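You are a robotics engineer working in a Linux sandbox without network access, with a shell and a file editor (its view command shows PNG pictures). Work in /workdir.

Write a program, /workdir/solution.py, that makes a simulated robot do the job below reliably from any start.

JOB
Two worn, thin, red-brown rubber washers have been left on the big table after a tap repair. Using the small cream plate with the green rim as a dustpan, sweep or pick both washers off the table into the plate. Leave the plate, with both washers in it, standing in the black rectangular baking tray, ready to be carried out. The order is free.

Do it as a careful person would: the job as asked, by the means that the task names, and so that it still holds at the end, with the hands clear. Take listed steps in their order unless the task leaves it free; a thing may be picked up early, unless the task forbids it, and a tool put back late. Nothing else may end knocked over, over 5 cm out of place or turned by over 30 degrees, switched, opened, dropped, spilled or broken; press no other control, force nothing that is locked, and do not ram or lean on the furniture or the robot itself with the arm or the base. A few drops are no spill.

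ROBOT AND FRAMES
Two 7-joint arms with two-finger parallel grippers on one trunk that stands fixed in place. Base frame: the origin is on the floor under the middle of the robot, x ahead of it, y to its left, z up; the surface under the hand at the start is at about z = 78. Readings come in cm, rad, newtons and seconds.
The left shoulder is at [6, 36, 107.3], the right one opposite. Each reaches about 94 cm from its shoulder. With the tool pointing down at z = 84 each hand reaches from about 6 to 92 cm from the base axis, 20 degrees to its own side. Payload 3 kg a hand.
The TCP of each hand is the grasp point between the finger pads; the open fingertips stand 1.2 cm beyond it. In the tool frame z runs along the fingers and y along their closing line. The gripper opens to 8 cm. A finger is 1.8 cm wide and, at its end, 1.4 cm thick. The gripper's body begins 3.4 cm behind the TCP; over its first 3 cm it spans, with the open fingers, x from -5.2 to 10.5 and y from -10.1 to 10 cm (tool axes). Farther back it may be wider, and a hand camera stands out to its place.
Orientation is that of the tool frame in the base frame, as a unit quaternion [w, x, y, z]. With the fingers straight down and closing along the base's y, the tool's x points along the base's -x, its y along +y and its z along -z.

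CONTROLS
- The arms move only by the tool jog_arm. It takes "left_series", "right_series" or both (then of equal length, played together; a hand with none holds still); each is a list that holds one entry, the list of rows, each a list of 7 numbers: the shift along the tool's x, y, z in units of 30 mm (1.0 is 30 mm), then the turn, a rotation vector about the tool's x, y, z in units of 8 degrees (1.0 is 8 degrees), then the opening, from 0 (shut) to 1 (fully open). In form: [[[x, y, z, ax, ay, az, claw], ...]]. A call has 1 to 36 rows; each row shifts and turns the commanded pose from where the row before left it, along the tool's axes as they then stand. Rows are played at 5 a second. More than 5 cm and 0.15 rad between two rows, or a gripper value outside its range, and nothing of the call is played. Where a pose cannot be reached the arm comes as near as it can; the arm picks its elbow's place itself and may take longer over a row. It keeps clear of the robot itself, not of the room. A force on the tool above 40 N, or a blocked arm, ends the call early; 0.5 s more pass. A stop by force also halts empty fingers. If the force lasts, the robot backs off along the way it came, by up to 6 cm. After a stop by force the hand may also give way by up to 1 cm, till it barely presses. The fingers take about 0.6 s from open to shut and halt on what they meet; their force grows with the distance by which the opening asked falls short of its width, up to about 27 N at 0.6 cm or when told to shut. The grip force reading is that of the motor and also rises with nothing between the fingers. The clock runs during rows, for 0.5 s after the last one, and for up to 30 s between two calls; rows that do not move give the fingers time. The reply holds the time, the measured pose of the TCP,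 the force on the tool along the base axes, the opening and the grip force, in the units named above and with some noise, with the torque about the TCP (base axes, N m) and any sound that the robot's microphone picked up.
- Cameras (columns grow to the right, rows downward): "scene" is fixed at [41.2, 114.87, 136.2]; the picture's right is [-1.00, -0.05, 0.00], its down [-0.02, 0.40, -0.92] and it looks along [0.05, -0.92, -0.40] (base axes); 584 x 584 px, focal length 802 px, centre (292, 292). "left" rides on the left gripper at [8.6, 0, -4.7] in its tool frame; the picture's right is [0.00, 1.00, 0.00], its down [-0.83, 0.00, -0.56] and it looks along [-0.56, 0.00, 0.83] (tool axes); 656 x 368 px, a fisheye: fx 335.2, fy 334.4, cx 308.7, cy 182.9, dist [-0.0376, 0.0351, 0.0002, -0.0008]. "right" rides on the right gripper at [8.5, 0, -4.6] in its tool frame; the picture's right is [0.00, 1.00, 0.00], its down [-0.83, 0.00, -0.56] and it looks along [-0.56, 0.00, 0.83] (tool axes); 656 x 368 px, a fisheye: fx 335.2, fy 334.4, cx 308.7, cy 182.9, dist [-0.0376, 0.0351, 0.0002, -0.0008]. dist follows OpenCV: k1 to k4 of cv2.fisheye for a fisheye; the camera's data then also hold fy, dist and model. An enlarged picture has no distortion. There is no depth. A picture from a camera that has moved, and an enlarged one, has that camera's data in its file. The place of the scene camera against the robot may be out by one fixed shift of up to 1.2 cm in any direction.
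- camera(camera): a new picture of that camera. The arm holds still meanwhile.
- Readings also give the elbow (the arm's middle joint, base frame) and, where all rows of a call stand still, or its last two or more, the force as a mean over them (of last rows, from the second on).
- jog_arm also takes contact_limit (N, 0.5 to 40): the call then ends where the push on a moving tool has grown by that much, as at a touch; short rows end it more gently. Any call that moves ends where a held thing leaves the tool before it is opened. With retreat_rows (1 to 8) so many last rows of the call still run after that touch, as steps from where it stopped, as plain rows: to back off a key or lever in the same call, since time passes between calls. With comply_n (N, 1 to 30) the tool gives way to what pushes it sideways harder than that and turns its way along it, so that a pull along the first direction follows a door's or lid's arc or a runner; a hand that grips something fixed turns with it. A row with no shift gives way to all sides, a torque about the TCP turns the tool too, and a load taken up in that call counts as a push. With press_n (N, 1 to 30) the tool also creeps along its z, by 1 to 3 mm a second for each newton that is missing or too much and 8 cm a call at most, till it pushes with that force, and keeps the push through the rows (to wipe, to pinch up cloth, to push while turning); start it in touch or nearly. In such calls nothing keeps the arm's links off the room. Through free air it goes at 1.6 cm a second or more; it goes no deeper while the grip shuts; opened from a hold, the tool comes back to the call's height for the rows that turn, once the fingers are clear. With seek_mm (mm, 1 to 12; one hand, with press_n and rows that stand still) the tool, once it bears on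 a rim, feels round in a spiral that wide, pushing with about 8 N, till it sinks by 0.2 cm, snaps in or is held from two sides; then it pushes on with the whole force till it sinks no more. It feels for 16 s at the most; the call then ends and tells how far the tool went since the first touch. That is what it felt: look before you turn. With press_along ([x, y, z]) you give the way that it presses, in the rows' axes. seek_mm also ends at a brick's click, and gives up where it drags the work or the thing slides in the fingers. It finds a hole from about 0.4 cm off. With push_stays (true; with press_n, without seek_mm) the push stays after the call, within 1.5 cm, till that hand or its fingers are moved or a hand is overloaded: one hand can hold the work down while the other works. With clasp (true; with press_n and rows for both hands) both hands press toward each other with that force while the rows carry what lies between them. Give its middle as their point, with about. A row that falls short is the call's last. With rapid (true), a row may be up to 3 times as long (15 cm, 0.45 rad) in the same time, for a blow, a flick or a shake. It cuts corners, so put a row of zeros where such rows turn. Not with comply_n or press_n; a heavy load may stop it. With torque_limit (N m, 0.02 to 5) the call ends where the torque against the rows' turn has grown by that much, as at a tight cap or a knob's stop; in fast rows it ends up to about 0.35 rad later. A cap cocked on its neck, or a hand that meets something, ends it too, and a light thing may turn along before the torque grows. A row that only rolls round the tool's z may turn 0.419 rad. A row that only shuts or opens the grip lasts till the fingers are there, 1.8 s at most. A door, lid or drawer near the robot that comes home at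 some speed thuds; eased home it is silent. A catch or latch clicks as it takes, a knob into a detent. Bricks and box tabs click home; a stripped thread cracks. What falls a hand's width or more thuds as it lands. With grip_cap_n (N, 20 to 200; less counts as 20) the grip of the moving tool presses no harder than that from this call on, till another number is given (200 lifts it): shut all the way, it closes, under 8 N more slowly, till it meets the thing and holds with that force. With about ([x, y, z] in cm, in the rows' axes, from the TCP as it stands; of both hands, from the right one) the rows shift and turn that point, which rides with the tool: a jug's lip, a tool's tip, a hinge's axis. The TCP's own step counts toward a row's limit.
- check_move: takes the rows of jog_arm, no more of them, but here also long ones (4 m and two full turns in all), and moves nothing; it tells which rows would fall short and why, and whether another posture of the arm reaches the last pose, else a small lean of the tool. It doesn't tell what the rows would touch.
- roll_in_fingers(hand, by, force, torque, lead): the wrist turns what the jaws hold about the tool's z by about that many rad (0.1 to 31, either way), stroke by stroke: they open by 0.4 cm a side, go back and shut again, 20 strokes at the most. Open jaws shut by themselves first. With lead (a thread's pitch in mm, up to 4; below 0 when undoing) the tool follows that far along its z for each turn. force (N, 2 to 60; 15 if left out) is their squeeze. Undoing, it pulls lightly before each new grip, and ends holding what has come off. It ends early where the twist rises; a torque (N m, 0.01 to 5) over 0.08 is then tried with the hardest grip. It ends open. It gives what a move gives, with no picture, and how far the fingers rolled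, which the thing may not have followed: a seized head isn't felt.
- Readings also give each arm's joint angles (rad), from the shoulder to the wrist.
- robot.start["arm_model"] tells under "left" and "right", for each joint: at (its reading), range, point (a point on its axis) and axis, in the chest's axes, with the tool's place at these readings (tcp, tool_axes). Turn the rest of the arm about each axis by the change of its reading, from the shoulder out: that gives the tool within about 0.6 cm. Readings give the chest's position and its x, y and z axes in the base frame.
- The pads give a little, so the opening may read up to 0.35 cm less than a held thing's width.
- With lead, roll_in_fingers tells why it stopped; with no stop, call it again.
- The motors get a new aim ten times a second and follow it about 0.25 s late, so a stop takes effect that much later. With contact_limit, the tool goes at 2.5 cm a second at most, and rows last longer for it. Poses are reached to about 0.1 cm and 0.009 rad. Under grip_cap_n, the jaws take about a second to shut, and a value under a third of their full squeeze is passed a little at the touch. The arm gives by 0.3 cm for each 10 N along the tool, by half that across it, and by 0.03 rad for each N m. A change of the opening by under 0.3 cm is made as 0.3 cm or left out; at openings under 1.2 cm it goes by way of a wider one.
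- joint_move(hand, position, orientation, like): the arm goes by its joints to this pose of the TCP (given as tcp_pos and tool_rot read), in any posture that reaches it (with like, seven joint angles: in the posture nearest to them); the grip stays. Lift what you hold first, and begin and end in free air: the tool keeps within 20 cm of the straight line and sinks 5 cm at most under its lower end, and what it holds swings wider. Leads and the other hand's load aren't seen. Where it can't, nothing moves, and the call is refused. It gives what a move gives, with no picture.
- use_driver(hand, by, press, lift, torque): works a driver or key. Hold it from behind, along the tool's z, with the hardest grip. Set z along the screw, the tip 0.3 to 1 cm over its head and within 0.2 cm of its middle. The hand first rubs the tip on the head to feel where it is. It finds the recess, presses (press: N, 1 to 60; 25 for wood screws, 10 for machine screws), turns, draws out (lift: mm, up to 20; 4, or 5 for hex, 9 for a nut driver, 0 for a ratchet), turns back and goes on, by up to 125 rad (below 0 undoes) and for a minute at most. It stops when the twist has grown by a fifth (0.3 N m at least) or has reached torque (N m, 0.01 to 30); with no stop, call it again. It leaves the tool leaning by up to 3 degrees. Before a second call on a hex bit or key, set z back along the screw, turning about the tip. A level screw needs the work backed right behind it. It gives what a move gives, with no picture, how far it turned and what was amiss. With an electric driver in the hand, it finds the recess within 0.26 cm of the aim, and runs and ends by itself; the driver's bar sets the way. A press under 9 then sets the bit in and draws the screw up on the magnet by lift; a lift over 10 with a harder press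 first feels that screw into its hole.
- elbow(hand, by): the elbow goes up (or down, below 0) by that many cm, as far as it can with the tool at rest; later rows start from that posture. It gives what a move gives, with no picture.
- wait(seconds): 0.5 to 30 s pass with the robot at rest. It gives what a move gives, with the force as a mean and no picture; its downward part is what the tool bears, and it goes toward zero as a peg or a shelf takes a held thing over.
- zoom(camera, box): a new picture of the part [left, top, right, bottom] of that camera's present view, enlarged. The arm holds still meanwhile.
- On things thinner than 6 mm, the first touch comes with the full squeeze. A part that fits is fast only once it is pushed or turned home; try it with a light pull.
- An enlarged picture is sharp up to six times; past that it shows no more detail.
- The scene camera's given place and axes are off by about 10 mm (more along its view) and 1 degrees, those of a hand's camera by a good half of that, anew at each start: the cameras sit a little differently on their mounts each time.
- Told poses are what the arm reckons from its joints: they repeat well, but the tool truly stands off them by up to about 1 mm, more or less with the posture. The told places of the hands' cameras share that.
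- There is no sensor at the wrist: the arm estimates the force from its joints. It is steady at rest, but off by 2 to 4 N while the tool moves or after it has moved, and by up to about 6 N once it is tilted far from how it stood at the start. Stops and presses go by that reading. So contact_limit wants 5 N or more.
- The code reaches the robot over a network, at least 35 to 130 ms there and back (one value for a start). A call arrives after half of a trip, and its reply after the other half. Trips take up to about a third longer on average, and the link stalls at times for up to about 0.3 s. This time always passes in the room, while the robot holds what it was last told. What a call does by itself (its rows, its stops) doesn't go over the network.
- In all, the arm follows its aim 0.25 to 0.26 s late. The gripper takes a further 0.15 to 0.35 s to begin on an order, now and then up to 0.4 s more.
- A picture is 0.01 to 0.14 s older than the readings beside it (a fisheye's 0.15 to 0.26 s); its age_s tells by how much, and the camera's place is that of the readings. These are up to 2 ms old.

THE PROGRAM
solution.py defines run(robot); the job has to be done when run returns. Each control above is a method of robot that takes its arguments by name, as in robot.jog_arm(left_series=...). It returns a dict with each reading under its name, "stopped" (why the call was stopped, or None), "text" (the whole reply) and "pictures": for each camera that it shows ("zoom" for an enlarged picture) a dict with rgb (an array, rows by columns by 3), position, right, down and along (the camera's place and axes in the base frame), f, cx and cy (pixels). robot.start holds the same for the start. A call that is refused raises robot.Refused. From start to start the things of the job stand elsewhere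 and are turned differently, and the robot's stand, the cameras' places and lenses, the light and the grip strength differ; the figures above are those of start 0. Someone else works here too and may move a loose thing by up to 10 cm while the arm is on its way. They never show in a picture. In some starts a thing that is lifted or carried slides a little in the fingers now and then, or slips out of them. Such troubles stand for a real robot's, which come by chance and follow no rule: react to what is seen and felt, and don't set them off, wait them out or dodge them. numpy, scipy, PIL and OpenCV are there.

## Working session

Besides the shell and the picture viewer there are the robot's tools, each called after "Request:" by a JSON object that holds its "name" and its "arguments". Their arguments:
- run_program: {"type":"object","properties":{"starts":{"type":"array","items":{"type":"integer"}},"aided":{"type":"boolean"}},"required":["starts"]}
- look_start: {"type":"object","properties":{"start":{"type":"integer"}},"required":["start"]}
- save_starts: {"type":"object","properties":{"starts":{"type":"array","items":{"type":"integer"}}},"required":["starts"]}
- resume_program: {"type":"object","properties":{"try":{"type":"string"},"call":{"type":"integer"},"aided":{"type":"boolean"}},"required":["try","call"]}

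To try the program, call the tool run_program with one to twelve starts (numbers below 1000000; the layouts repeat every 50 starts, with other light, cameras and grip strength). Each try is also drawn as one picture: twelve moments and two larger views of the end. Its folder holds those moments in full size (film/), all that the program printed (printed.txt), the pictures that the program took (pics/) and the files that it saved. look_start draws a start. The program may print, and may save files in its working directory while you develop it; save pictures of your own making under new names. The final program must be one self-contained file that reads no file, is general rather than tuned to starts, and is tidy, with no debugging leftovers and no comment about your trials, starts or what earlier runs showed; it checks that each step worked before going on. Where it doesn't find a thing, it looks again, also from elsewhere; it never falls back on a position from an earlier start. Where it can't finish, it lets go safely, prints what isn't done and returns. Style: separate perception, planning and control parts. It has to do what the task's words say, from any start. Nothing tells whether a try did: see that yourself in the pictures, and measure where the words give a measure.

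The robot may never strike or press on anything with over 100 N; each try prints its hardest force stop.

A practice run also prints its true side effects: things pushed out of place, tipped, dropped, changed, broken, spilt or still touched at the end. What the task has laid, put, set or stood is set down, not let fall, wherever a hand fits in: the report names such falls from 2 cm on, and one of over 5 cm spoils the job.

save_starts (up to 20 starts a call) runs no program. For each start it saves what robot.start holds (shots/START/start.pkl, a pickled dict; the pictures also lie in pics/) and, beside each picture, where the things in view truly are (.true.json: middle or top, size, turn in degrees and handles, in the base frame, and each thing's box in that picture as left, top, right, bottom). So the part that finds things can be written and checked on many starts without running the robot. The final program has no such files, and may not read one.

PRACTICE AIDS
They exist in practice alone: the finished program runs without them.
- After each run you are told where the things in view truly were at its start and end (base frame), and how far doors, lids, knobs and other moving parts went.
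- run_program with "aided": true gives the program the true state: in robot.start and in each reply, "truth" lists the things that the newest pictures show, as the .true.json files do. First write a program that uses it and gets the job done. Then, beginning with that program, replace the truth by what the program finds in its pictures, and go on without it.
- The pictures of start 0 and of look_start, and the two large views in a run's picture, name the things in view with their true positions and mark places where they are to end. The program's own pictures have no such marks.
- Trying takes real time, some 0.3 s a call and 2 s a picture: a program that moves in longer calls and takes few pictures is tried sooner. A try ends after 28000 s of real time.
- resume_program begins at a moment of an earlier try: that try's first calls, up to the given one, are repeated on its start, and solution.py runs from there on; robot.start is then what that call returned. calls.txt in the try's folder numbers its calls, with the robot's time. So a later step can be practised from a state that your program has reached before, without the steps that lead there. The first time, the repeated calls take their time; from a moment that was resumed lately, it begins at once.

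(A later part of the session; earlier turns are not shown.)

View /workdir/dev/t.png

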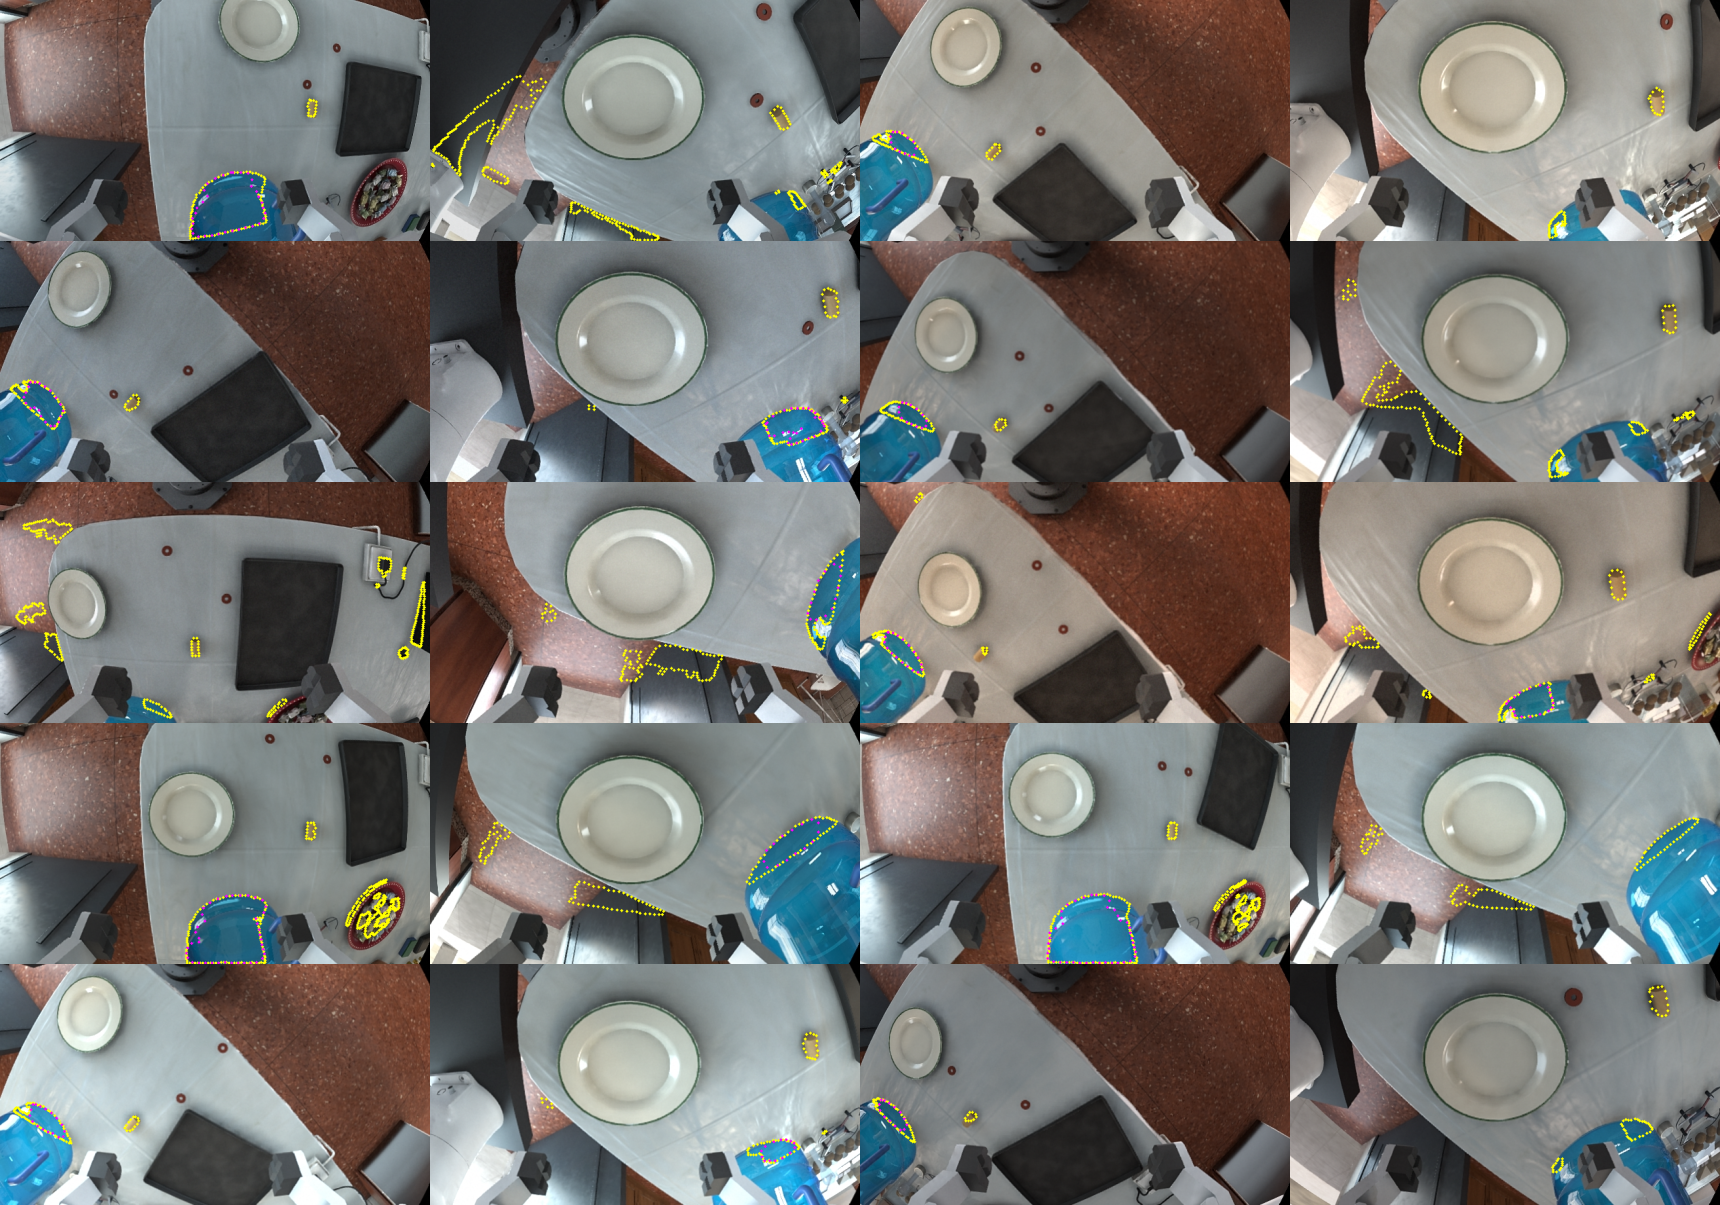

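```bash
cd /workdir; ls; ls src runs; cat src/a_head.py
```

```text
dev
pics
runs
shots
solution.py
src
start0
runs:
003_start5
004_start5
005_start5
006_start5
007_start24
007_start5
008_start24
008_start5
009_start0
009_start1
009_start10
009_start2
009_start21
009_start23
009_start3
009_start8
010_start0
010_start3
011_start0
011_start3
012_start0
012_start3
013_start0
013_start23
013_start3

src:
a_head.py
b_perception.py
c_plan.py
d_control.py
"""Stand the small plate in the baking tray and lay both tap washers in it.

The left hand does the work and looks with its own camera. The hand is too wide to
pinch the plate level, so the plate travels empty: it is pinched by its lip, rolled up
on its foot, carried low and rolled down in the tray. The washers follow one by one.

Lengths are in cm and angles in degrees, in the base frame.
"""
from dataclasses import dataclass, replace
from itertools import product

import cv2
import numpy as np
from scipy.ndimage import gaussian_filter1d
from scipy.optimize import least_squares
from scipy.spatial.transform import Rotation

# The things.
TABLE_Z = 78.0
PLATE_RADIUS, PLATE_HEIGHT = 9.5, 2.4
PLATE_FOOT_RADIUS, PLATE_FLOOR, PLATE_EDGE_HEIGHT = 5.2, 0.5, 2.0
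BAND_RADIUS, BAND_HEIGHT = 9.3, 2.2      # the green band on the plate's lip
TRAY_FLARE = 0.2
TRAY_HALF = np.array([17.0, 13.0])
TRAY_HEIGHT, TRAY_FLOOR, TRAY_WALL = 2.5, 0.4, 0.5
WASHER_RADIUS, WASHER_HEIGHT, WASHER_COUNT = 1.2, 0.3, 2

LOW_HEIGHT, TALL_HEIGHT = 2.7, 55.0

# The robot.
SHOULDER = np.array([6.0, 36.0])
FINGERTIP, FINGER_THICKNESS, FULL_OPENING = 1.2, 1.4, 8.0
TOOL_DOWN = np.diag([-1.0, 1.0, -1.0])
WORK_MIDDLE, WORK_HALF = np.array([55.0, 20.0]), np.array([50.0, 75.0])
MOUNT_TRUST = 0.15
UP = np.array([0.0, 0.0, 1.0])


class Setback(Exception):
    """A step did not work out; the hand is empty and the job may be taken up again."""


# --------------------------------------------------------------------------- geometry

def sin(angle):
    return np.sin(np.radians(angle))


def cos(angle):
    return np.cos(np.radians(angle))


def wrap(angle):
    return (angle + 180.0) % 360.0 - 180.0


def heading(angle):
    """Level unit vector(s) at this angle from the base's x."""
    return np.stack([cos(angle), sin(angle)], axis=-1)


def bearing(xy):
    """The direction in which the left shoulder sees this point."""
    dx, dy = np.asarray(xy)[:2] - SHOULDER
    return float(np.degrees(np.arctan2(dy, dx)))


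def at_height(xy, z):
    xy = np.asarray(xy, float)
    return np.concatenate([xy, np.broadcast_to(np.asarray(z, float)[..., None], xy.shape[:-1] + (1,))], axis=-1)


def distance(a, b):
    return float(np.linalg.norm(np.asarray(a)[:2] - np.asarray(b)[:2]))


def finger_boxes(opening):
    """One finger as boxes (lowest and highest corner) in the tool frame; the other is its mirror image."""
    half = opening / 2
    return np.array([[[-0.9, half, -0.8], [0.9, half + FINGER_THICKNESS, FINGERTIP]],
                     [[-1.0, half, -1.6], [1.0, half + 2.0, -0.8]],
                     [[-1.1, half, -3.4], [1.1, half + 2.7, -1.6]]])


@dataclass(frozen=True)
class Pose:
    """A pose of the TCP. With all angles zero the fingers point down and the camera faces ahead."""
    pos: np.ndarray
    yaw: float = 0.0    # where the camera faces; never wrapped, so it keeps track of the wrist's wind-up
    tilt: float = 0.0   # the fingers swing to the camera's left
    lean: float = 0.0   # the fingers swing the way the camera faces

    @property
    def axes(self):
        return Rotation.from_euler("ZXY", [self.yaw, self.tilt, -self.lean], degrees=True).as_matrix() @ TOOL_DOWN

    @staticmethod
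    def from_reading(pos, quaternion, near_yaw):
        axes = Rotation.from_quat(np.roll(quaternion, -1)).as_matrix()
        yaw, tilt, pitch = Rotation.from_matrix(axes @ TOOL_DOWN).as_euler("ZXY", degrees=True)
        return Pose(np.array(pos, float), near_yaw + wrap(yaw - near_yaw), tilt, -pitch)

    def shifted(self, by):
        return replace(self, pos=self.pos + by)

    def with_z(self, z):
        return replace(self, pos=at_height(self.pos[:2], z))

    def blend(self, other, share):
        return Pose(*(a + share * (b - a) for a, b in zip(vars(self).values(), vars(other).values())))

    def span(self, other):
        """Shift and turn on the way to the other pose."""
        turn = np.linalg.norm([other.yaw - self.yaw, other.tilt - self.tilt, other.lean - self.lean])
        return float(np.linalg.norm(other.pos - self.pos)), float(turn)


@dataclass(frozen=True)
class Plate:
    xy: np.ndarray
    base: float     # height of what it stands on


@dataclass(frozen=True)
class Washer:
    xy: np.ndarray
    base: float


@dataclass(frozen=True)
class Tray:
    xy: np.ndarray
    yaw: float      # of the long side

    @property
    def axes(self):
        return np.array([heading(self.yaw), heading(self.yaw + 90.0)])

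    def room_around(self, xy):
        """Distance from points to the nearest wall's inner face; negative outside."""
        local = (np.asarray(xy) - self.xy) @ self.axes.T
        return np.min(TRAY_HALF - TRAY_WALL - np.abs(local), axis=-1)

    def outline(self, spacing=0.5, spare_corner=0.0):
        """Points along the outer walls and their outward normals."""
        points, normals = [], []
        for axis in (0, 1):
            half = TRAY_HALF[1 - axis] - spare_corner
            run = np.linspace(-half, half, int(2 * half / spacing) + 1)[:, None] * self.axes[1 - axis]
            for normal in (self.axes[axis], -self.axes[axis]):
                points.append(self.xy + TRAY_HALF[axis] * normal + run)
                normals.append(np.broadcast_to(normal, run.shape))
        return np.vstack(points), np.vstack(normals)
```

```bash
cd /workdir; cat src/b_perception.py
```

```text
# ------------------------------------------------------------------------- perception

@dataclass(frozen=True)
class Camera:
    """A fisheye camera; the columns of `axes` are the picture's right, its down and the view."""
    pos: np.ndarray
    axes: np.ndarray
    focal: np.ndarray
    centre: np.ndarray
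    dist: np.ndarray

    @staticmethod
    def of(picture):
        axes = Rotation.from_matrix(np.column_stack([picture[key] for key in ("right", "down", "along")])).as_matrix()
        return Camera(np.asarray(picture["position"], float), axes, np.array([picture["f"], picture["fy"]]),
                      np.array([picture["cx"], picture["cy"]]), np.asarray(picture["dist"], float))

    def remounted(self, mount):
        """The camera after a small shift and turn (six numbers) along its own axes."""
        turn = Rotation.from_rotvec(mount[3:], degrees=True).as_matrix()
        return replace(self, pos=self.pos + self.axes @ mount[:3], axes=self.axes @ turn)

    def _bent(self, angle):
        return angle * np.polyval(np.append(self.dist[::-1], 1.0), angle ** 2)

    def pixels(self, points):
        local = (points - self.pos) @ self.axes
        aside = np.linalg.norm(local[..., :2], axis=-1, keepdims=True) + 1e-9
        angle = np.minimum(np.arctan2(aside, local[..., 2:]), 1.5)
        return self.centre + self.focal * self._bent(angle) * local[..., :2] / aside

    def on_plane(self, pixels, z):
        """Where the pixels' rays meet the level plane at this height."""
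        flat = (pixels - self.centre) / self.focal
        bent = np.linalg.norm(flat, axis=-1, keepdims=True) + 1e-9
        angle = bent
        for _ in range(8):
            angle = angle * bent / self._bent(angle)
        rays = np.concatenate([np.sin(angle) * flat / bent, np.cos(angle)], axis=-1) @ self.axes.T
        return self.pos[:2] + rays[..., :2] * (z - self.pos[2]) / rays[..., 2:]


@dataclass(frozen=True)
class Shades:
    """Logarithmic brightness and hues, all relative to the tablecloth; NaN where nothing is seen."""
    light: np.ndarray
    red: np.ndarray       # against green
    yellow: np.ndarray    # against blue

    @property
    def seen(self):
        return np.isfinite(self.light)

    @property
    def green(self):
        return np.minimum(-self.red, self.yellow - self.red / 2)

    @property
    def neutral(self):
        return np.hypot(self.red, self.yellow) < 0.25

    @property
    def cloth(self):
        return self.neutral & (self.light > -0.65)

    @property
    def black(self):
        return (np.abs(self.red) < 0.3) & (self.light < -0.65)

    @property
    def rubber(self):
        return (self.red > 0.35) & (self.yellow < 1.6 * self.red)


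def log_shades(rgb):
    red, green, blue = np.moveaxis(np.log(rgb.astype(np.float32) + 6.0), -1, 0)
    return np.dstack([(red + green + blue) / 3, red - green, (red + green) / 2 - blue])


def cloth_shade(picture):
    """The usual shade of the pale parts of a picture that shows much of the table."""
    shades = log_shades(picture["rgb"]).reshape(-1, 3)
    pale = shades[np.hypot(shades[:, 1], shades[:, 2]) < 0.35]
    return np.median(pale[pale[:, 0] > np.percentile(pale[:, 0], 90) - 0.7], axis=0)


class View:
    """A picture of the hand's camera, with the fingers and the lens's dark corners left out."""

    def __init__(self, picture, pose, opening, mount, cloth):
        self.told = Camera.of(picture)
        self.camera = self.told.remounted(mount)
        self.image = log_shades(picture["rgb"]) - cloth
        pixels = np.dstack(np.indices(self.image.shape[:2])[::-1])
        hidden = np.uint8(np.linalg.norm((pixels - self.told.centre) / self.told.focal, axis=-1) > 1.02)
        for low, high in finger_boxes(opening):
            corners = np.array(list(product(*zip(low - 0.5, high + 0.5))))
            for finger in (corners, corners * (1, -1, 1)):
                outline = self.camera.pixels(pose.pos + finger @ pose.axes.T)
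                cv2.fillConvexPoly(hidden, cv2.convexHull(np.int32(outline)), 1)
        self.image[hidden > 0] = np.nan

    def sample(self, points):
        """The shades at a two-dimensional array of points in the room."""
        where = self.camera.pixels(points).astype(np.float32)
        values = cv2.remap(self.image, where, None, cv2.INTER_LINEAR, borderValue=(np.nan,) * 3)
        return Shades(*np.moveaxis(values, -1, 0))


def grid(centre, half, cell):
    """Level points, `cell` apart, in a square or oblong round the centre."""
    steps = [cell * np.arange(-count, count + 1) for count in np.int32(np.ceil(np.broadcast_to(half, 2) / cell))]
    return centre + np.stack(np.meshgrid(*steps, indexing="ij"), axis=-1)


def mean_under(stencil, values):
    """For each cell, the mean of the values under a stencil centred on it; NaN counts as zero."""
    weights = np.float32(stencil / stencil.sum())
    return cv2.filter2D(np.nan_to_num(np.float32(values)), -1, weights, borderType=cv2.BORDER_CONSTANT)


def ring(inner, outer, cell):
    radius = np.linalg.norm(grid(0.0, outer, cell), axis=-1)
    return (radius >= inner) & (radius <= outer)


def best_cell(score):
    return np.unravel_index(np.argmax(score), score.shape)


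def green_ridge(shades, axis, cell):
    """How much greener each sample is than its neighbours to both sides along this axis."""
    green = gaussian_filter1d(np.maximum(shades.green, -0.08), 0.08 / cell, axis)
    aside = round(0.45 / cell)
    return green - np.maximum(np.roll(green, aside, axis), np.roll(green, -aside, axis))


def band_pixels(view, centre, axes=np.eye(3), reach=0.8):
    """Pixels of the plate's green band near the circle with this centre and these axes.

    Also gives the share of the circle's visible part on which the band is found.
    """
    cell = 0.025
    offsets = np.arange(-reach - 0.5, reach + 0.5, cell)
    points = centre + (BAND_RADIUS + offsets)[:, None, None] * (heading(np.arange(0.0, 360.0, 3.0)) @ axes.T[:2])
    shades = view.sample(points)
    ridge = np.nan_to_num(green_ridge(shades, 0, cell)) * (np.abs(offsets) <= reach)[:, None]
    visible = shades.seen[np.abs(offsets) < 0.8].all(axis=0)
    found = visible & (ridge.max(axis=0) > 0.02)
    return view.camera.pixels(points[ridge.argmax(axis=0)[found], found]), found.sum() / max(visible.sum(), 1)


def band_misfit(camera, pixels, xy, base):
    return np.linalg.norm(camera.on_plane(pixels, base + BAND_HEIGHT) - xy, axis=-1) - BAND_RADIUS


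def fit_plate(view, guess):
    """The level plate near the guess, if its band is seen and is round."""
    values = np.append(guess.xy, guess.base)
    for reach in (1.6, 0.6):
        pixels, share = band_pixels(view, at_height(values[:2], values[2] + BAND_HEIGHT), reach=reach)
        if len(pixels) < 32:
            return None
        fit = least_squares(lambda v: band_misfit(view.camera, pixels, v[:2], v[2]), values, loss="cauchy", f_scale=0.15)
        values = fit.x
    is_round = share * np.mean(np.abs(fit.fun) < 0.15) > 0.6
    return Plate(values[:2], values[2]) if is_round and abs(values[2] - guess.base) < 3.5 else None


def find_plate(view):
    """A level plate anywhere in view."""
    cell = 0.2
    xy = grid(WORK_MIDDLE, WORK_HALF, cell)
    shades = view.sample(at_height(xy, TABLE_Z + BAND_HEIGHT))
    ridge = np.clip(np.fmax(green_ridge(shades, 0, cell), green_ridge(shades, 1, cell)), 0.0, 0.06)
    score = mean_under(ring(BAND_RADIUS - 0.5, BAND_RADIUS + 0.5, cell), ridge) * mean_under(ring(0.0, 8.5, cell), shades.cloth)
    return fit_plate(view, Plate(xy[best_cell(score)], TABLE_Z))


def fit_mount(views, plates):
    """The camera's shift and turn on its mount that makes these views of one plate agree.

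    Gives the mount, the plate and the typical misfit that is left.
    """
    bands = [band_pixels(view, at_height(plate.xy, plate.base + BAND_HEIGHT))[0] for view, plate in zip(views, plates)]

    def misfit(values):
        mount, xy, base = values[:6], values[6:8], values[8]
        errors = [band_misfit(view.told.remounted(mount), pixels, xy, base) for view, pixels in zip(views, bands)]
        return np.concatenate(errors + [mount * MOUNT_TRUST, [base - TABLE_Z]])

    start = np.concatenate([np.zeros(6), plates[-1].xy, [TABLE_Z]])
    fit = least_squares(misfit, least_squares(misfit, start).x, loss="soft_l1", f_scale=0.05)
    return fit.x[:6], Plate(fit.x[6:8], fit.x[8]), float(np.percentile(np.abs(fit.fun), 75))


def find_washers(view, base, centre=WORK_MIDDLE, half=WORK_HALF):
    """Red-brown discs of a washer's size that lie at this height on plain ground."""
    cell = 0.12
    xy = grid(centre, np.add(half, 2.5), cell)
    shades = view.sample(at_height(xy, base + WASHER_HEIGHT))
    rubber = shades.rubber
    around = ring(WASHER_RADIUS + 0.45, WASHER_RADIUS + 1.0, cell)
    plain = np.maximum(mean_under(around, shades.cloth) + 0.6 * mean_under(around, shades.black), mean_under(around, shades.black))
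    score = mean_under(ring(0.6, WASHER_RADIUS - 0.15, cell), rubber) * plain
    washers = []
    while score.max() > 0.6:
        spot = peak = xy[best_cell(score)]
        for _ in range(2):
            spot = xy[rubber & (np.linalg.norm(xy - spot, axis=-1) < WASHER_RADIUS + 0.35)].mean(axis=0)
        washers.append(Washer(spot, base)); washers[-1].__dict__['score'] = score.max()
        score[np.linalg.norm(xy - peak, axis=-1) < 1.8] = 0.0
    return washers


def fit_tray(view, guess):
    """The tray near the guess, from the places where its black walls end against the cloth.

    Also gives the share of its outline that is seen to fit.
    """
    tray, cell = guess, 0.1
    for reach in (3.5, 2.2):
        edge, normal = tray.outline(spacing=1.0, spare_corner=2.0)
        # A wall that faces the camera ends at its foot, the others at their top.
        facing = np.sum((view.camera.pos[:2] - edge) * normal, axis=1) > TRAY_FLARE * (view.camera.pos[2] - TABLE_Z)
        offsets = np.arange(-reach, reach, cell)
        points = edge + (offsets[:, None] - facing * TRAY_FLARE * TRAY_HEIGHT)[..., None] * normal
        shades = view.sample(at_height(points, TABLE_Z + ~facing * TRAY_HEIGHT))
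        span = np.arange(-8, 9)[:, None]
        step = mean_under(span < 0, shades.black) + mean_under(span > 0, shades.cloth)
        found = step.max(axis=0) > 1.8
        walls, sides = (edge + offsets[step.argmax(axis=0), None] * normal)[found], normal[found] @ tray.axes.T
        if np.abs(sides).sum(axis=0).min() < 8:
            return guess, 0.0

        def misfit(values):
            local = (walls - values[:2]) @ Tray(values[:2], values[2]).axes.T
            return np.sum(local * sides, axis=1) - np.abs(sides) @ TRAY_HALF
        fit = least_squares(misfit, [*tray.xy, tray.yaw], loss="cauchy", f_scale=0.3)
        tray = Tray(fit.x[:2], fit.x[2])
    return tray, np.sum(np.abs(fit.fun) < 0.7) / len(edge)


def guess_tray(view):
    """The likeliest place of a black oblong of the tray's size with cloth around it, if there is one."""
    cell = 1.0
    xy = grid(WORK_MIDDLE, WORK_HALF, cell)
    shades = view.sample(at_height(xy, TABLE_Z + TRAY_HEIGHT / 2))
    offsets = grid(0.0, np.linalg.norm(TRAY_HALF) + 4.0, cell)
    best, guess = 0.25, None
    for yaw in range(0, 180, 6):
        room = Tray(np.zeros(2), yaw).room_around(offsets)
        inside, around = (room > 0.0) & (room < 3.0), (room < -1.0) & (room > -3.5)
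        score = mean_under(inside, shades.black) * mean_under(around, shades.cloth)
        if score.max() > best:
            best, guess = score.max(), Tray(xy[best_cell(score)], yaw)
    return guess


def find_clutter(view, tray=None, plate=None):
    """Points on the other things on the cloth. Small or black ones count as low, the rest as tall."""
    cell = 0.4
    xy = grid(WORK_MIDDLE, WORK_HALF, cell)
    shades = view.sample(at_height(xy, TABLE_Z + LOW_HEIGHT / 2))

    def outlines(mask, narrowest):
        mask = cv2.morphologyEx(np.uint8(mask), cv2.MORPH_OPEN, np.uint8(ring(0.0, narrowest / 2, cell)))
        return cv2.findContours(mask, cv2.RETR_EXTERNAL, cv2.CHAIN_APPROX_NONE)[0]

    table = np.zeros(xy.shape[:2], np.uint8)
    for outline in sorted(outlines(shades.cloth, 4.0), key=cv2.contourArea)[-1:]:
        cv2.fillConvexPoly(table, cv2.convexHull(outline), 1)
    other = (table > 0) & shades.seen & ~shades.cloth & ~shades.rubber
    if tray:
        other &= tray.room_around(xy) < -2.5
    if plate:
        other &= np.linalg.norm(xy - plate.xy, axis=-1) > PLATE_RADIUS + 2.5

    def columns(mask, narrowest, spacing, heights):
        rims = [xy[tuple(outline[::spacing, 0, ::-1].T)] for outline in outlines(mask, narrowest)]
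        return np.vstack([np.empty((0, 3))] + [at_height(rim, TABLE_Z + z) for rim in rims for z in heights])
    return (columns(other, 1.2, 2, (LOW_HEIGHT / 2, LOW_HEIGHT)),
            columns(other & ~shades.neutral & ~shades.black, 6.0, 5, np.arange(4.0, TALL_HEIGHT, 5.0)))
```

```bash
cd /workdir; cat src/c_plan.py; cat src/d_control.py
```

```text
# --------------------------------------------------------------------------- planning

PINCH_TILT, PINCH_OPENING = 24.0, 3.0     # the hand as it straddles the plate's lip
CARRY_TILT, CARRY_ROLL = 47.0, 28.0       # the hand and the plate once lip and pads lie flush
CARRY_LIFT = 3.8
WASHER_OPENING = 3.8
# The plate's roll about its far foot edge, with the hand's tilt at that roll.
ROLL_UP = ((6.0, 30.0), (15.0, 40.0), (25.0, CARRY_TILT), (CARRY_ROLL, CARRY_TILT))
# The same on the way down, with the opening: the wider it is, the flatter the lower pad may lie.
ROLL_DOWN = ((23.0, 47.0, 1.3), (17.0, 46.0, 4.6), (11.0, 43.0, 8.0), (5.5, 34.0, 8.0), (0.0, 24.0, 8.0))


def hand_gap(pose, opening, points):
    """Least distance from the points to the hand, taken as a few boxes in the tool frame."""
    if len(points) == 0:
        return np.inf
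    half = opening / 2
    boxes = np.array([[[-0.9, half, -0.8], [0.9, half + FINGER_THICKNESS, FINGERTIP]],
                      [[-1.0, half, -1.6], [1.0, half + 2.0, -0.8]],
                      [[-1.1, half, -3.4], [1.1, half + 2.7, -1.6]],
                      [[-5.2, 0.0, -10.0], [3.2, 10.2, -3.4]],
                      [[0.0, 0.0, -10.0], [10.5, 2.2, -3.4]],
                      [[-9.0, 0.0, -28.0], [9.0, 9.0, -10.0]]])
    local = (points - pose.pos) @ pose.axes
    local[:, 1] = np.abs(local[:, 1])
    outside = np.maximum(np.maximum(boxes[:, None, 0] - local, local - boxes[:, None, 1]), 0.0)
    return float(np.linalg.norm(outside, axis=-1).min())


def circle(xy, radius, z, spacing=0.5):
    angles = np.linspace(0.0, 360.0, int(2 * np.pi * radius / spacing) + 1, endpoint=False)
    return at_height(xy + radius * heading(angles), z)


def surface_points(*things):
    """Points on the parts of these things that a hand could run into."""
    points = [np.empty((0, 3))]
    for thing in things:
        if isinstance(thing, Tray):
            edge, normal = thing.outline()
            points += [at_height(edge - inset * normal, thing.base + z)
                       for inset in (0.0, TRAY_WALL) for z in (TRAY_HEIGHT / 2, TRAY_HEIGHT)]
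        elif isinstance(thing, Plate):
            points += [circle(thing.xy, radius, thing.base + z)
                       for radius, z in ((PLATE_RADIUS, PLATE_HEIGHT), (8.0, 2.0), (6.5, 1.6))]
        elif isinstance(thing, Washer):
            points.append(circle(thing.xy, WASHER_RADIUS, thing.base + WASHER_HEIGHT))
        elif thing is not None:
            points.append(thing)
    return np.vstack(points)


def near(points, xy, radius):
    return points[np.linalg.norm(points[:, :2] - xy, axis=1) < radius]


def crowding(gap, enough):
    """Cost of a clearance: nothing from `enough` on, steep towards a touch."""
    return 400.0 * max(0.0, 1.0 - gap / enough) ** 2


def wrist_strain(pose):
    """Cost of the wrist's turn away from the middle of its range."""
    return ((pose.yaw - bearing(pose.pos) + 35.0) / 30.0) ** 2


def view_pose(xy, height, turn=0.0):
    """A pose, fingers down, whose camera has this point of the table in the middle of its picture."""
    yaw = bearing(xy) + turn
    behind = 0.55 * (height + 4.7) - 8.6
    return Pose(at_height(xy - behind * heading(yaw), TABLE_Z + height), yaw)


@dataclass(frozen=True)
class RimHold:
    """A way for the hand to hold a plate by the lip, and the poses that go with it."""
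    plate: Plate
    yaw: float
    side: int       # +1: the hand is on the camera's right of the plate

    @property
    def outward(self):
        return heading(self.yaw - 90.0 * self.side)

    def _pose(self, radius, height, tilt):
        return Pose(at_height(self.plate.xy + radius * self.outward, self.plate.base + height), self.yaw, self.side * tilt)

    def straddle(self):
        """The open fingers round the lip, the lower one just off the table and off the edge."""
        height = 0.12 + (PINCH_OPENING / 2 + FINGER_THICKNESS) * sin(PINCH_TILT) + FINGERTIP * cos(PINCH_TILT)
        radius = PLATE_RADIUS + ((height - PLATE_EDGE_HEIGHT) * sin(PINCH_TILT) - PINCH_OPENING / 2 + 0.35) / cos(PINCH_TILT)
        return self._pose(radius, height, PINCH_TILT)

    def rolled(self, roll, tilt, opening):
        """The plate's edge lies on the lower pad while the plate stands on its far foot edge."""
        arm = PLATE_RADIUS + PLATE_FOOT_RADIUS
        radius = arm * cos(roll) - PLATE_EDGE_HEIGHT * sin(roll) - PLATE_FOOT_RADIUS
        height = arm * sin(roll) + PLATE_EDGE_HEIGHT * cos(roll)
        return self._pose(radius - opening / 2 * cos(tilt), height + opening / 2 * sin(tilt), tilt)

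    def roll_up(self):
        return [self.rolled(roll, tilt, np.interp(roll, (0.0, 25.0), (1.9, 0.45))) for roll, tilt in ROLL_UP]

    def aloft(self):
        return self.rolled(CARRY_ROLL, CARRY_TILT, 0.45).shifted(CARRY_LIFT * UP)

    def touch_down(self):
        return [self.rolled(CARRY_ROLL, CARRY_TILT, 0.45), self.rolled(*ROLL_DOWN[0][:2], 0.5)]

    def roll_down(self):
        """Poses, each with its opening, that let the edge down on the lower pad."""
        return [(self.rolled(*stage), stage[2]) for stage in ROLL_DOWN]

    def let_go(self):
        """Takes the lower finger out from under the lip."""
        aside = self.roll_down()[-1][0].shifted(at_height(0.5 * self.outward, 0.1))
        return [aside, backed_off(aside, 4.0)]

    def strain(self):
        """Cost of a cramped or a stretched arm."""
        wrists = [pose.pos - 21.0 * pose.axes[:, 2] for pose in (self.straddle(), self.aloft())]
        reaches = [distance(wrist, SHOULDER) for wrist in wrists]
        cramped, stretched = max(0.0, 46.0 - min(reaches)), max(0.0, max(reaches) - 62.0)
        return wrist_strain(self.aloft()) + (cramped / 3.0) ** 2 + (stretched / 3.0) ** 2


def backed_off(pose, by):
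    return pose.shifted(-by * pose.axes[:, 2])


def rim_holds(plate, sides=(1, -1)):
    return [RimHold(plate, bearing(plate.xy) + turn, side) for side in sides for turn in range(-170, 91, 10)]


def plan_pickups(plate, obstacles):
    """Holds to take the plate by, with their cost, best first."""
    points = near(obstacles, plate.xy, 45.0)

    def cost(hold):
        poses = [hold.straddle(), backed_off(hold.straddle(), 4.0)] + hold.roll_up()
        return hold.strain() + crowding(min(hand_gap(pose, PINCH_OPENING, points) for pose in poses), 2.5)
    return sorted(((cost(hold), hold) for hold in rim_holds(plate)), key=lambda pair: pair[0])


def landing_spot(tray):
    """The tray's middle, or as far towards the shoulder as the hand needs to reach into the plate."""
    toward = -heading(bearing(tray.xy)) @ tray.axes.T
    free = TRAY_HALF - TRAY_WALL - PLATE_RADIUS - (2.5, 2.3)
    for pull in np.arange(0.0, 12.0, 0.5):
        xy = tray.xy + np.clip(pull * toward, -free, free) @ tray.axes
        if distance(xy, SHOULDER) < 77.0:
            break
    return xy


def plan_landings(tray, side, obstacles):
    """Holds to set the plate down by, with their cost, best first."""
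    plate = Plate(landing_spot(tray), tray.base + TRAY_FLOOR)
    points = near(surface_points(tray, obstacles), plate.xy, 45.0)

    def cost(hold):
        stages = hold.roll_down() + [(hold.let_go()[0], FULL_OPENING)]
        gap = min(hand_gap(pose, opening, points) for pose, opening in stages)
        far_edge = plate.xy - (PLATE_RADIUS + 0.6) * hold.outward
        return hold.strain() + crowding(gap, 0.6) + crowding(tray.room_around(far_edge), 3.5)
    return sorted(((cost(hold), hold) for hold in rim_holds(plate, [side])), key=lambda pair: pair[0])


def plan_washer_grasps(washer, obstacles):
    """Poses with the fingertips on the ground on both sides of the washer, best first."""
    points = near(obstacles, washer.xy, 25.0)
    pos = at_height(washer.xy, washer.base + FINGERTIP)
    poses = [Pose(pos, bearing(washer.xy) + turn) for turn in range(-130, 71, 10)]
    return sorted(poses, key=lambda pose: wrist_strain(pose) + crowding(hand_gap(pose, WASHER_OPENING, points), 1.5))


def plan_washer_drops(plate, obstacles):
    """Poses that lay a held washer on a free part of the plate's floor, best first."""
    points = near(surface_points(obstacles), plate.xy, 25.0)
    ahead = bearing(plate.xy)
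    spots = [plate.xy + radius * heading(ahead + angle) for radius in (1.8, 2.8) for angle in range(0, 360, 30)]
    poses = [Pose(at_height(xy, plate.base + PLATE_FLOOR + FINGERTIP), ahead + turn)
             for xy in spots for turn in (-90, -60, -30, 0, 30)]

    def cost(pose):
        held = circle(pose.pos[:2], WASHER_RADIUS, pose.pos[2] - FINGERTIP)
        gap = min(hand_gap(pose, 3.2, points), np.linalg.norm(held[:, None] - points, axis=-1).min(initial=np.inf))
        stretched = max(0.0, distance(pose.pos, SHOULDER) - 76.0)
        return wrist_strain(pose) + crowding(gap, 0.9) + 3.0 * distance(pose.pos, plate.xy) + 3.0 * stretched ** 2
    return sorted(poses, key=cost)


# ---------------------------------------------------------------------------- control

class Hand:
    """Moves one hand through poses by jog rows and keeps its latest readings."""

    MAX_ROWS, ROW_CM, ROW_DEGREES = 36, 3.0, 8.0
    FREE, CAREFUL, SLOW, FEELING = (3.5, 7.0), (1.6, 3.5), (0.4, 1.5), (0.1, 1.0)   # cm and degrees a row
    TOUCH_N = 6.0

    def __init__(self, robot, side):
        self.robot, self.side = robot, side
        self.aim = Pose(np.zeros(3))
        self._read(robot.start)
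        self.aim = self.pose
        self.asked_opening = min(self.opening, FULL_OPENING)

    def _read(self, reply):
        self.pose = Pose.from_reading(reply[f"{self.side}_tcp_pos"], reply[f"{self.side}_tool_rot"], self.aim.yaw)
        self.opening = reply[f"{self.side}_opening"]
        self.reply = reply

    def _steps(self, path, pace, ease):
        """Cuts the path into poses, each with its claw value, that lie one row apart."""
        poses = [self.aim] + list(path)
        rows = [max(shift / pace[0], turn / pace[1], 1e-6) for shift, turn in map(Pose.span, poses, poses[1:])]
        marks = np.concatenate([[0.0], np.cumsum(rows)])
        share = np.linspace(0.0, 1.0, int(np.ceil(marks[-1] * (1.5 if ease else 1.0))) + 1)[1:]
        if ease:
            share = share * share * (3.0 - 2.0 * share)
        places = np.interp(share * marks[-1], marks, np.arange(len(poses)))
        legs = np.minimum(places.astype(int), len(rows) - 1)
        return [poses[leg].blend(poses[leg + 1], place - leg) for leg, place in zip(legs, places)]

    def _series(self, steps, openings):
        rows = []
        for a, b, opening in zip([self.aim] + steps, steps, openings):
            shift = a.axes.T @ (b.pos - a.pos) / self.ROW_CM
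            turn = Rotation.from_matrix(a.axes.T @ b.axes).as_rotvec(degrees=True) / self.ROW_DEGREES
            rows.append([*map(float, shift), *map(float, turn), float(opening / FULL_OPENING)])
        return {f"{self.side}_series": [rows]}

    def _play(self, steps, openings=None, **options):
        """Returns whether all steps were reached."""
        openings = np.full(len(steps), self.asked_opening) if openings is None else np.asarray(openings)
        for part in np.array_split(np.arange(len(steps)), -(-len(steps) // self.MAX_ROWS)):
            chunk = [steps[i] for i in part]
            reply = self.robot.jog_arm(**self._series(chunk, openings[part]), **options)
            self.aim, self.asked_opening = chunk[-1], openings[part[-1]]
            self._read(reply)
            if reply["stopped"] or "out of reach" in reply["text"]:
                short = self.pose.span(self.aim)
                self.aim = self.pose
                if reply["stopped"] or short[0] > 0.5 or short[1] > 3.0:
                    return False
        return True

    def can_follow(self, path):
        for pace in (8.0, 14.0, 25.0, 50.0):
            steps = [a.blend(b, (i + 1) / count) for a, b in zip([self.aim] + path, path)
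                     for count in [int(max(a.span(b)[0] / pace, a.span(b)[1] / (2 * pace))) + 1] for i in range(count)]
            if len(steps) <= self.MAX_ROWS:
                break
        return "fall short" not in self.robot.check_move(**self._series(steps, [self.asked_opening] * len(steps)))["text"]

    def move(self, *path, pace=FREE, guarded=False):
        """Follows the path; guarded, it stops at a light touch. Returns whether it arrived."""
        options = {"contact_limit": self.TOUCH_N} if guarded else {}
        return self._play(self._steps(path, pace, ease=not guarded), **options)

    def settle(self):
        self._read(self.robot.wait(seconds=0.5))

    def set_opening(self, opening):
        self._play([self.aim], [opening])
        self.settle()

    def move_while_opening(self, stages, rows_each=8):
        """Goes through (pose, opening) stages with the arm and the fingers in step."""
        shares = np.arange(1, rows_each + 1) / rows_each
        legs = list(zip(stages, stages[1:]))
        steps = [a.blend(b, share) for (a, _), (b, _) in legs for share in shares]
        openings = [a + share * (b - a) for (_, a), (_, b) in legs for share in shares]
        return self._play([stages[0][0]] + steps, [stages[0][1]] + openings)

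    def feel_down(self, lowest):
        """Sinks until it touches; returns the TCP's height there, or None without a touch."""
        self.settle()
        if self.move(self.aim.with_z(lowest), pace=self.FEELING, guarded=True):
            return None
        return self.pose.pos[2]

    def picture(self):
        self.settle()
        return self.robot.camera(camera=self.side)["pictures"][self.side]
```

```bash
cd /workdir; cat rig.py e8.py; cat aided_job.py
```

```text
cat: rig.py: No such file or directory
cat: e8.py: No such file or directory
cat: aided_job.py: No such file or directory
```

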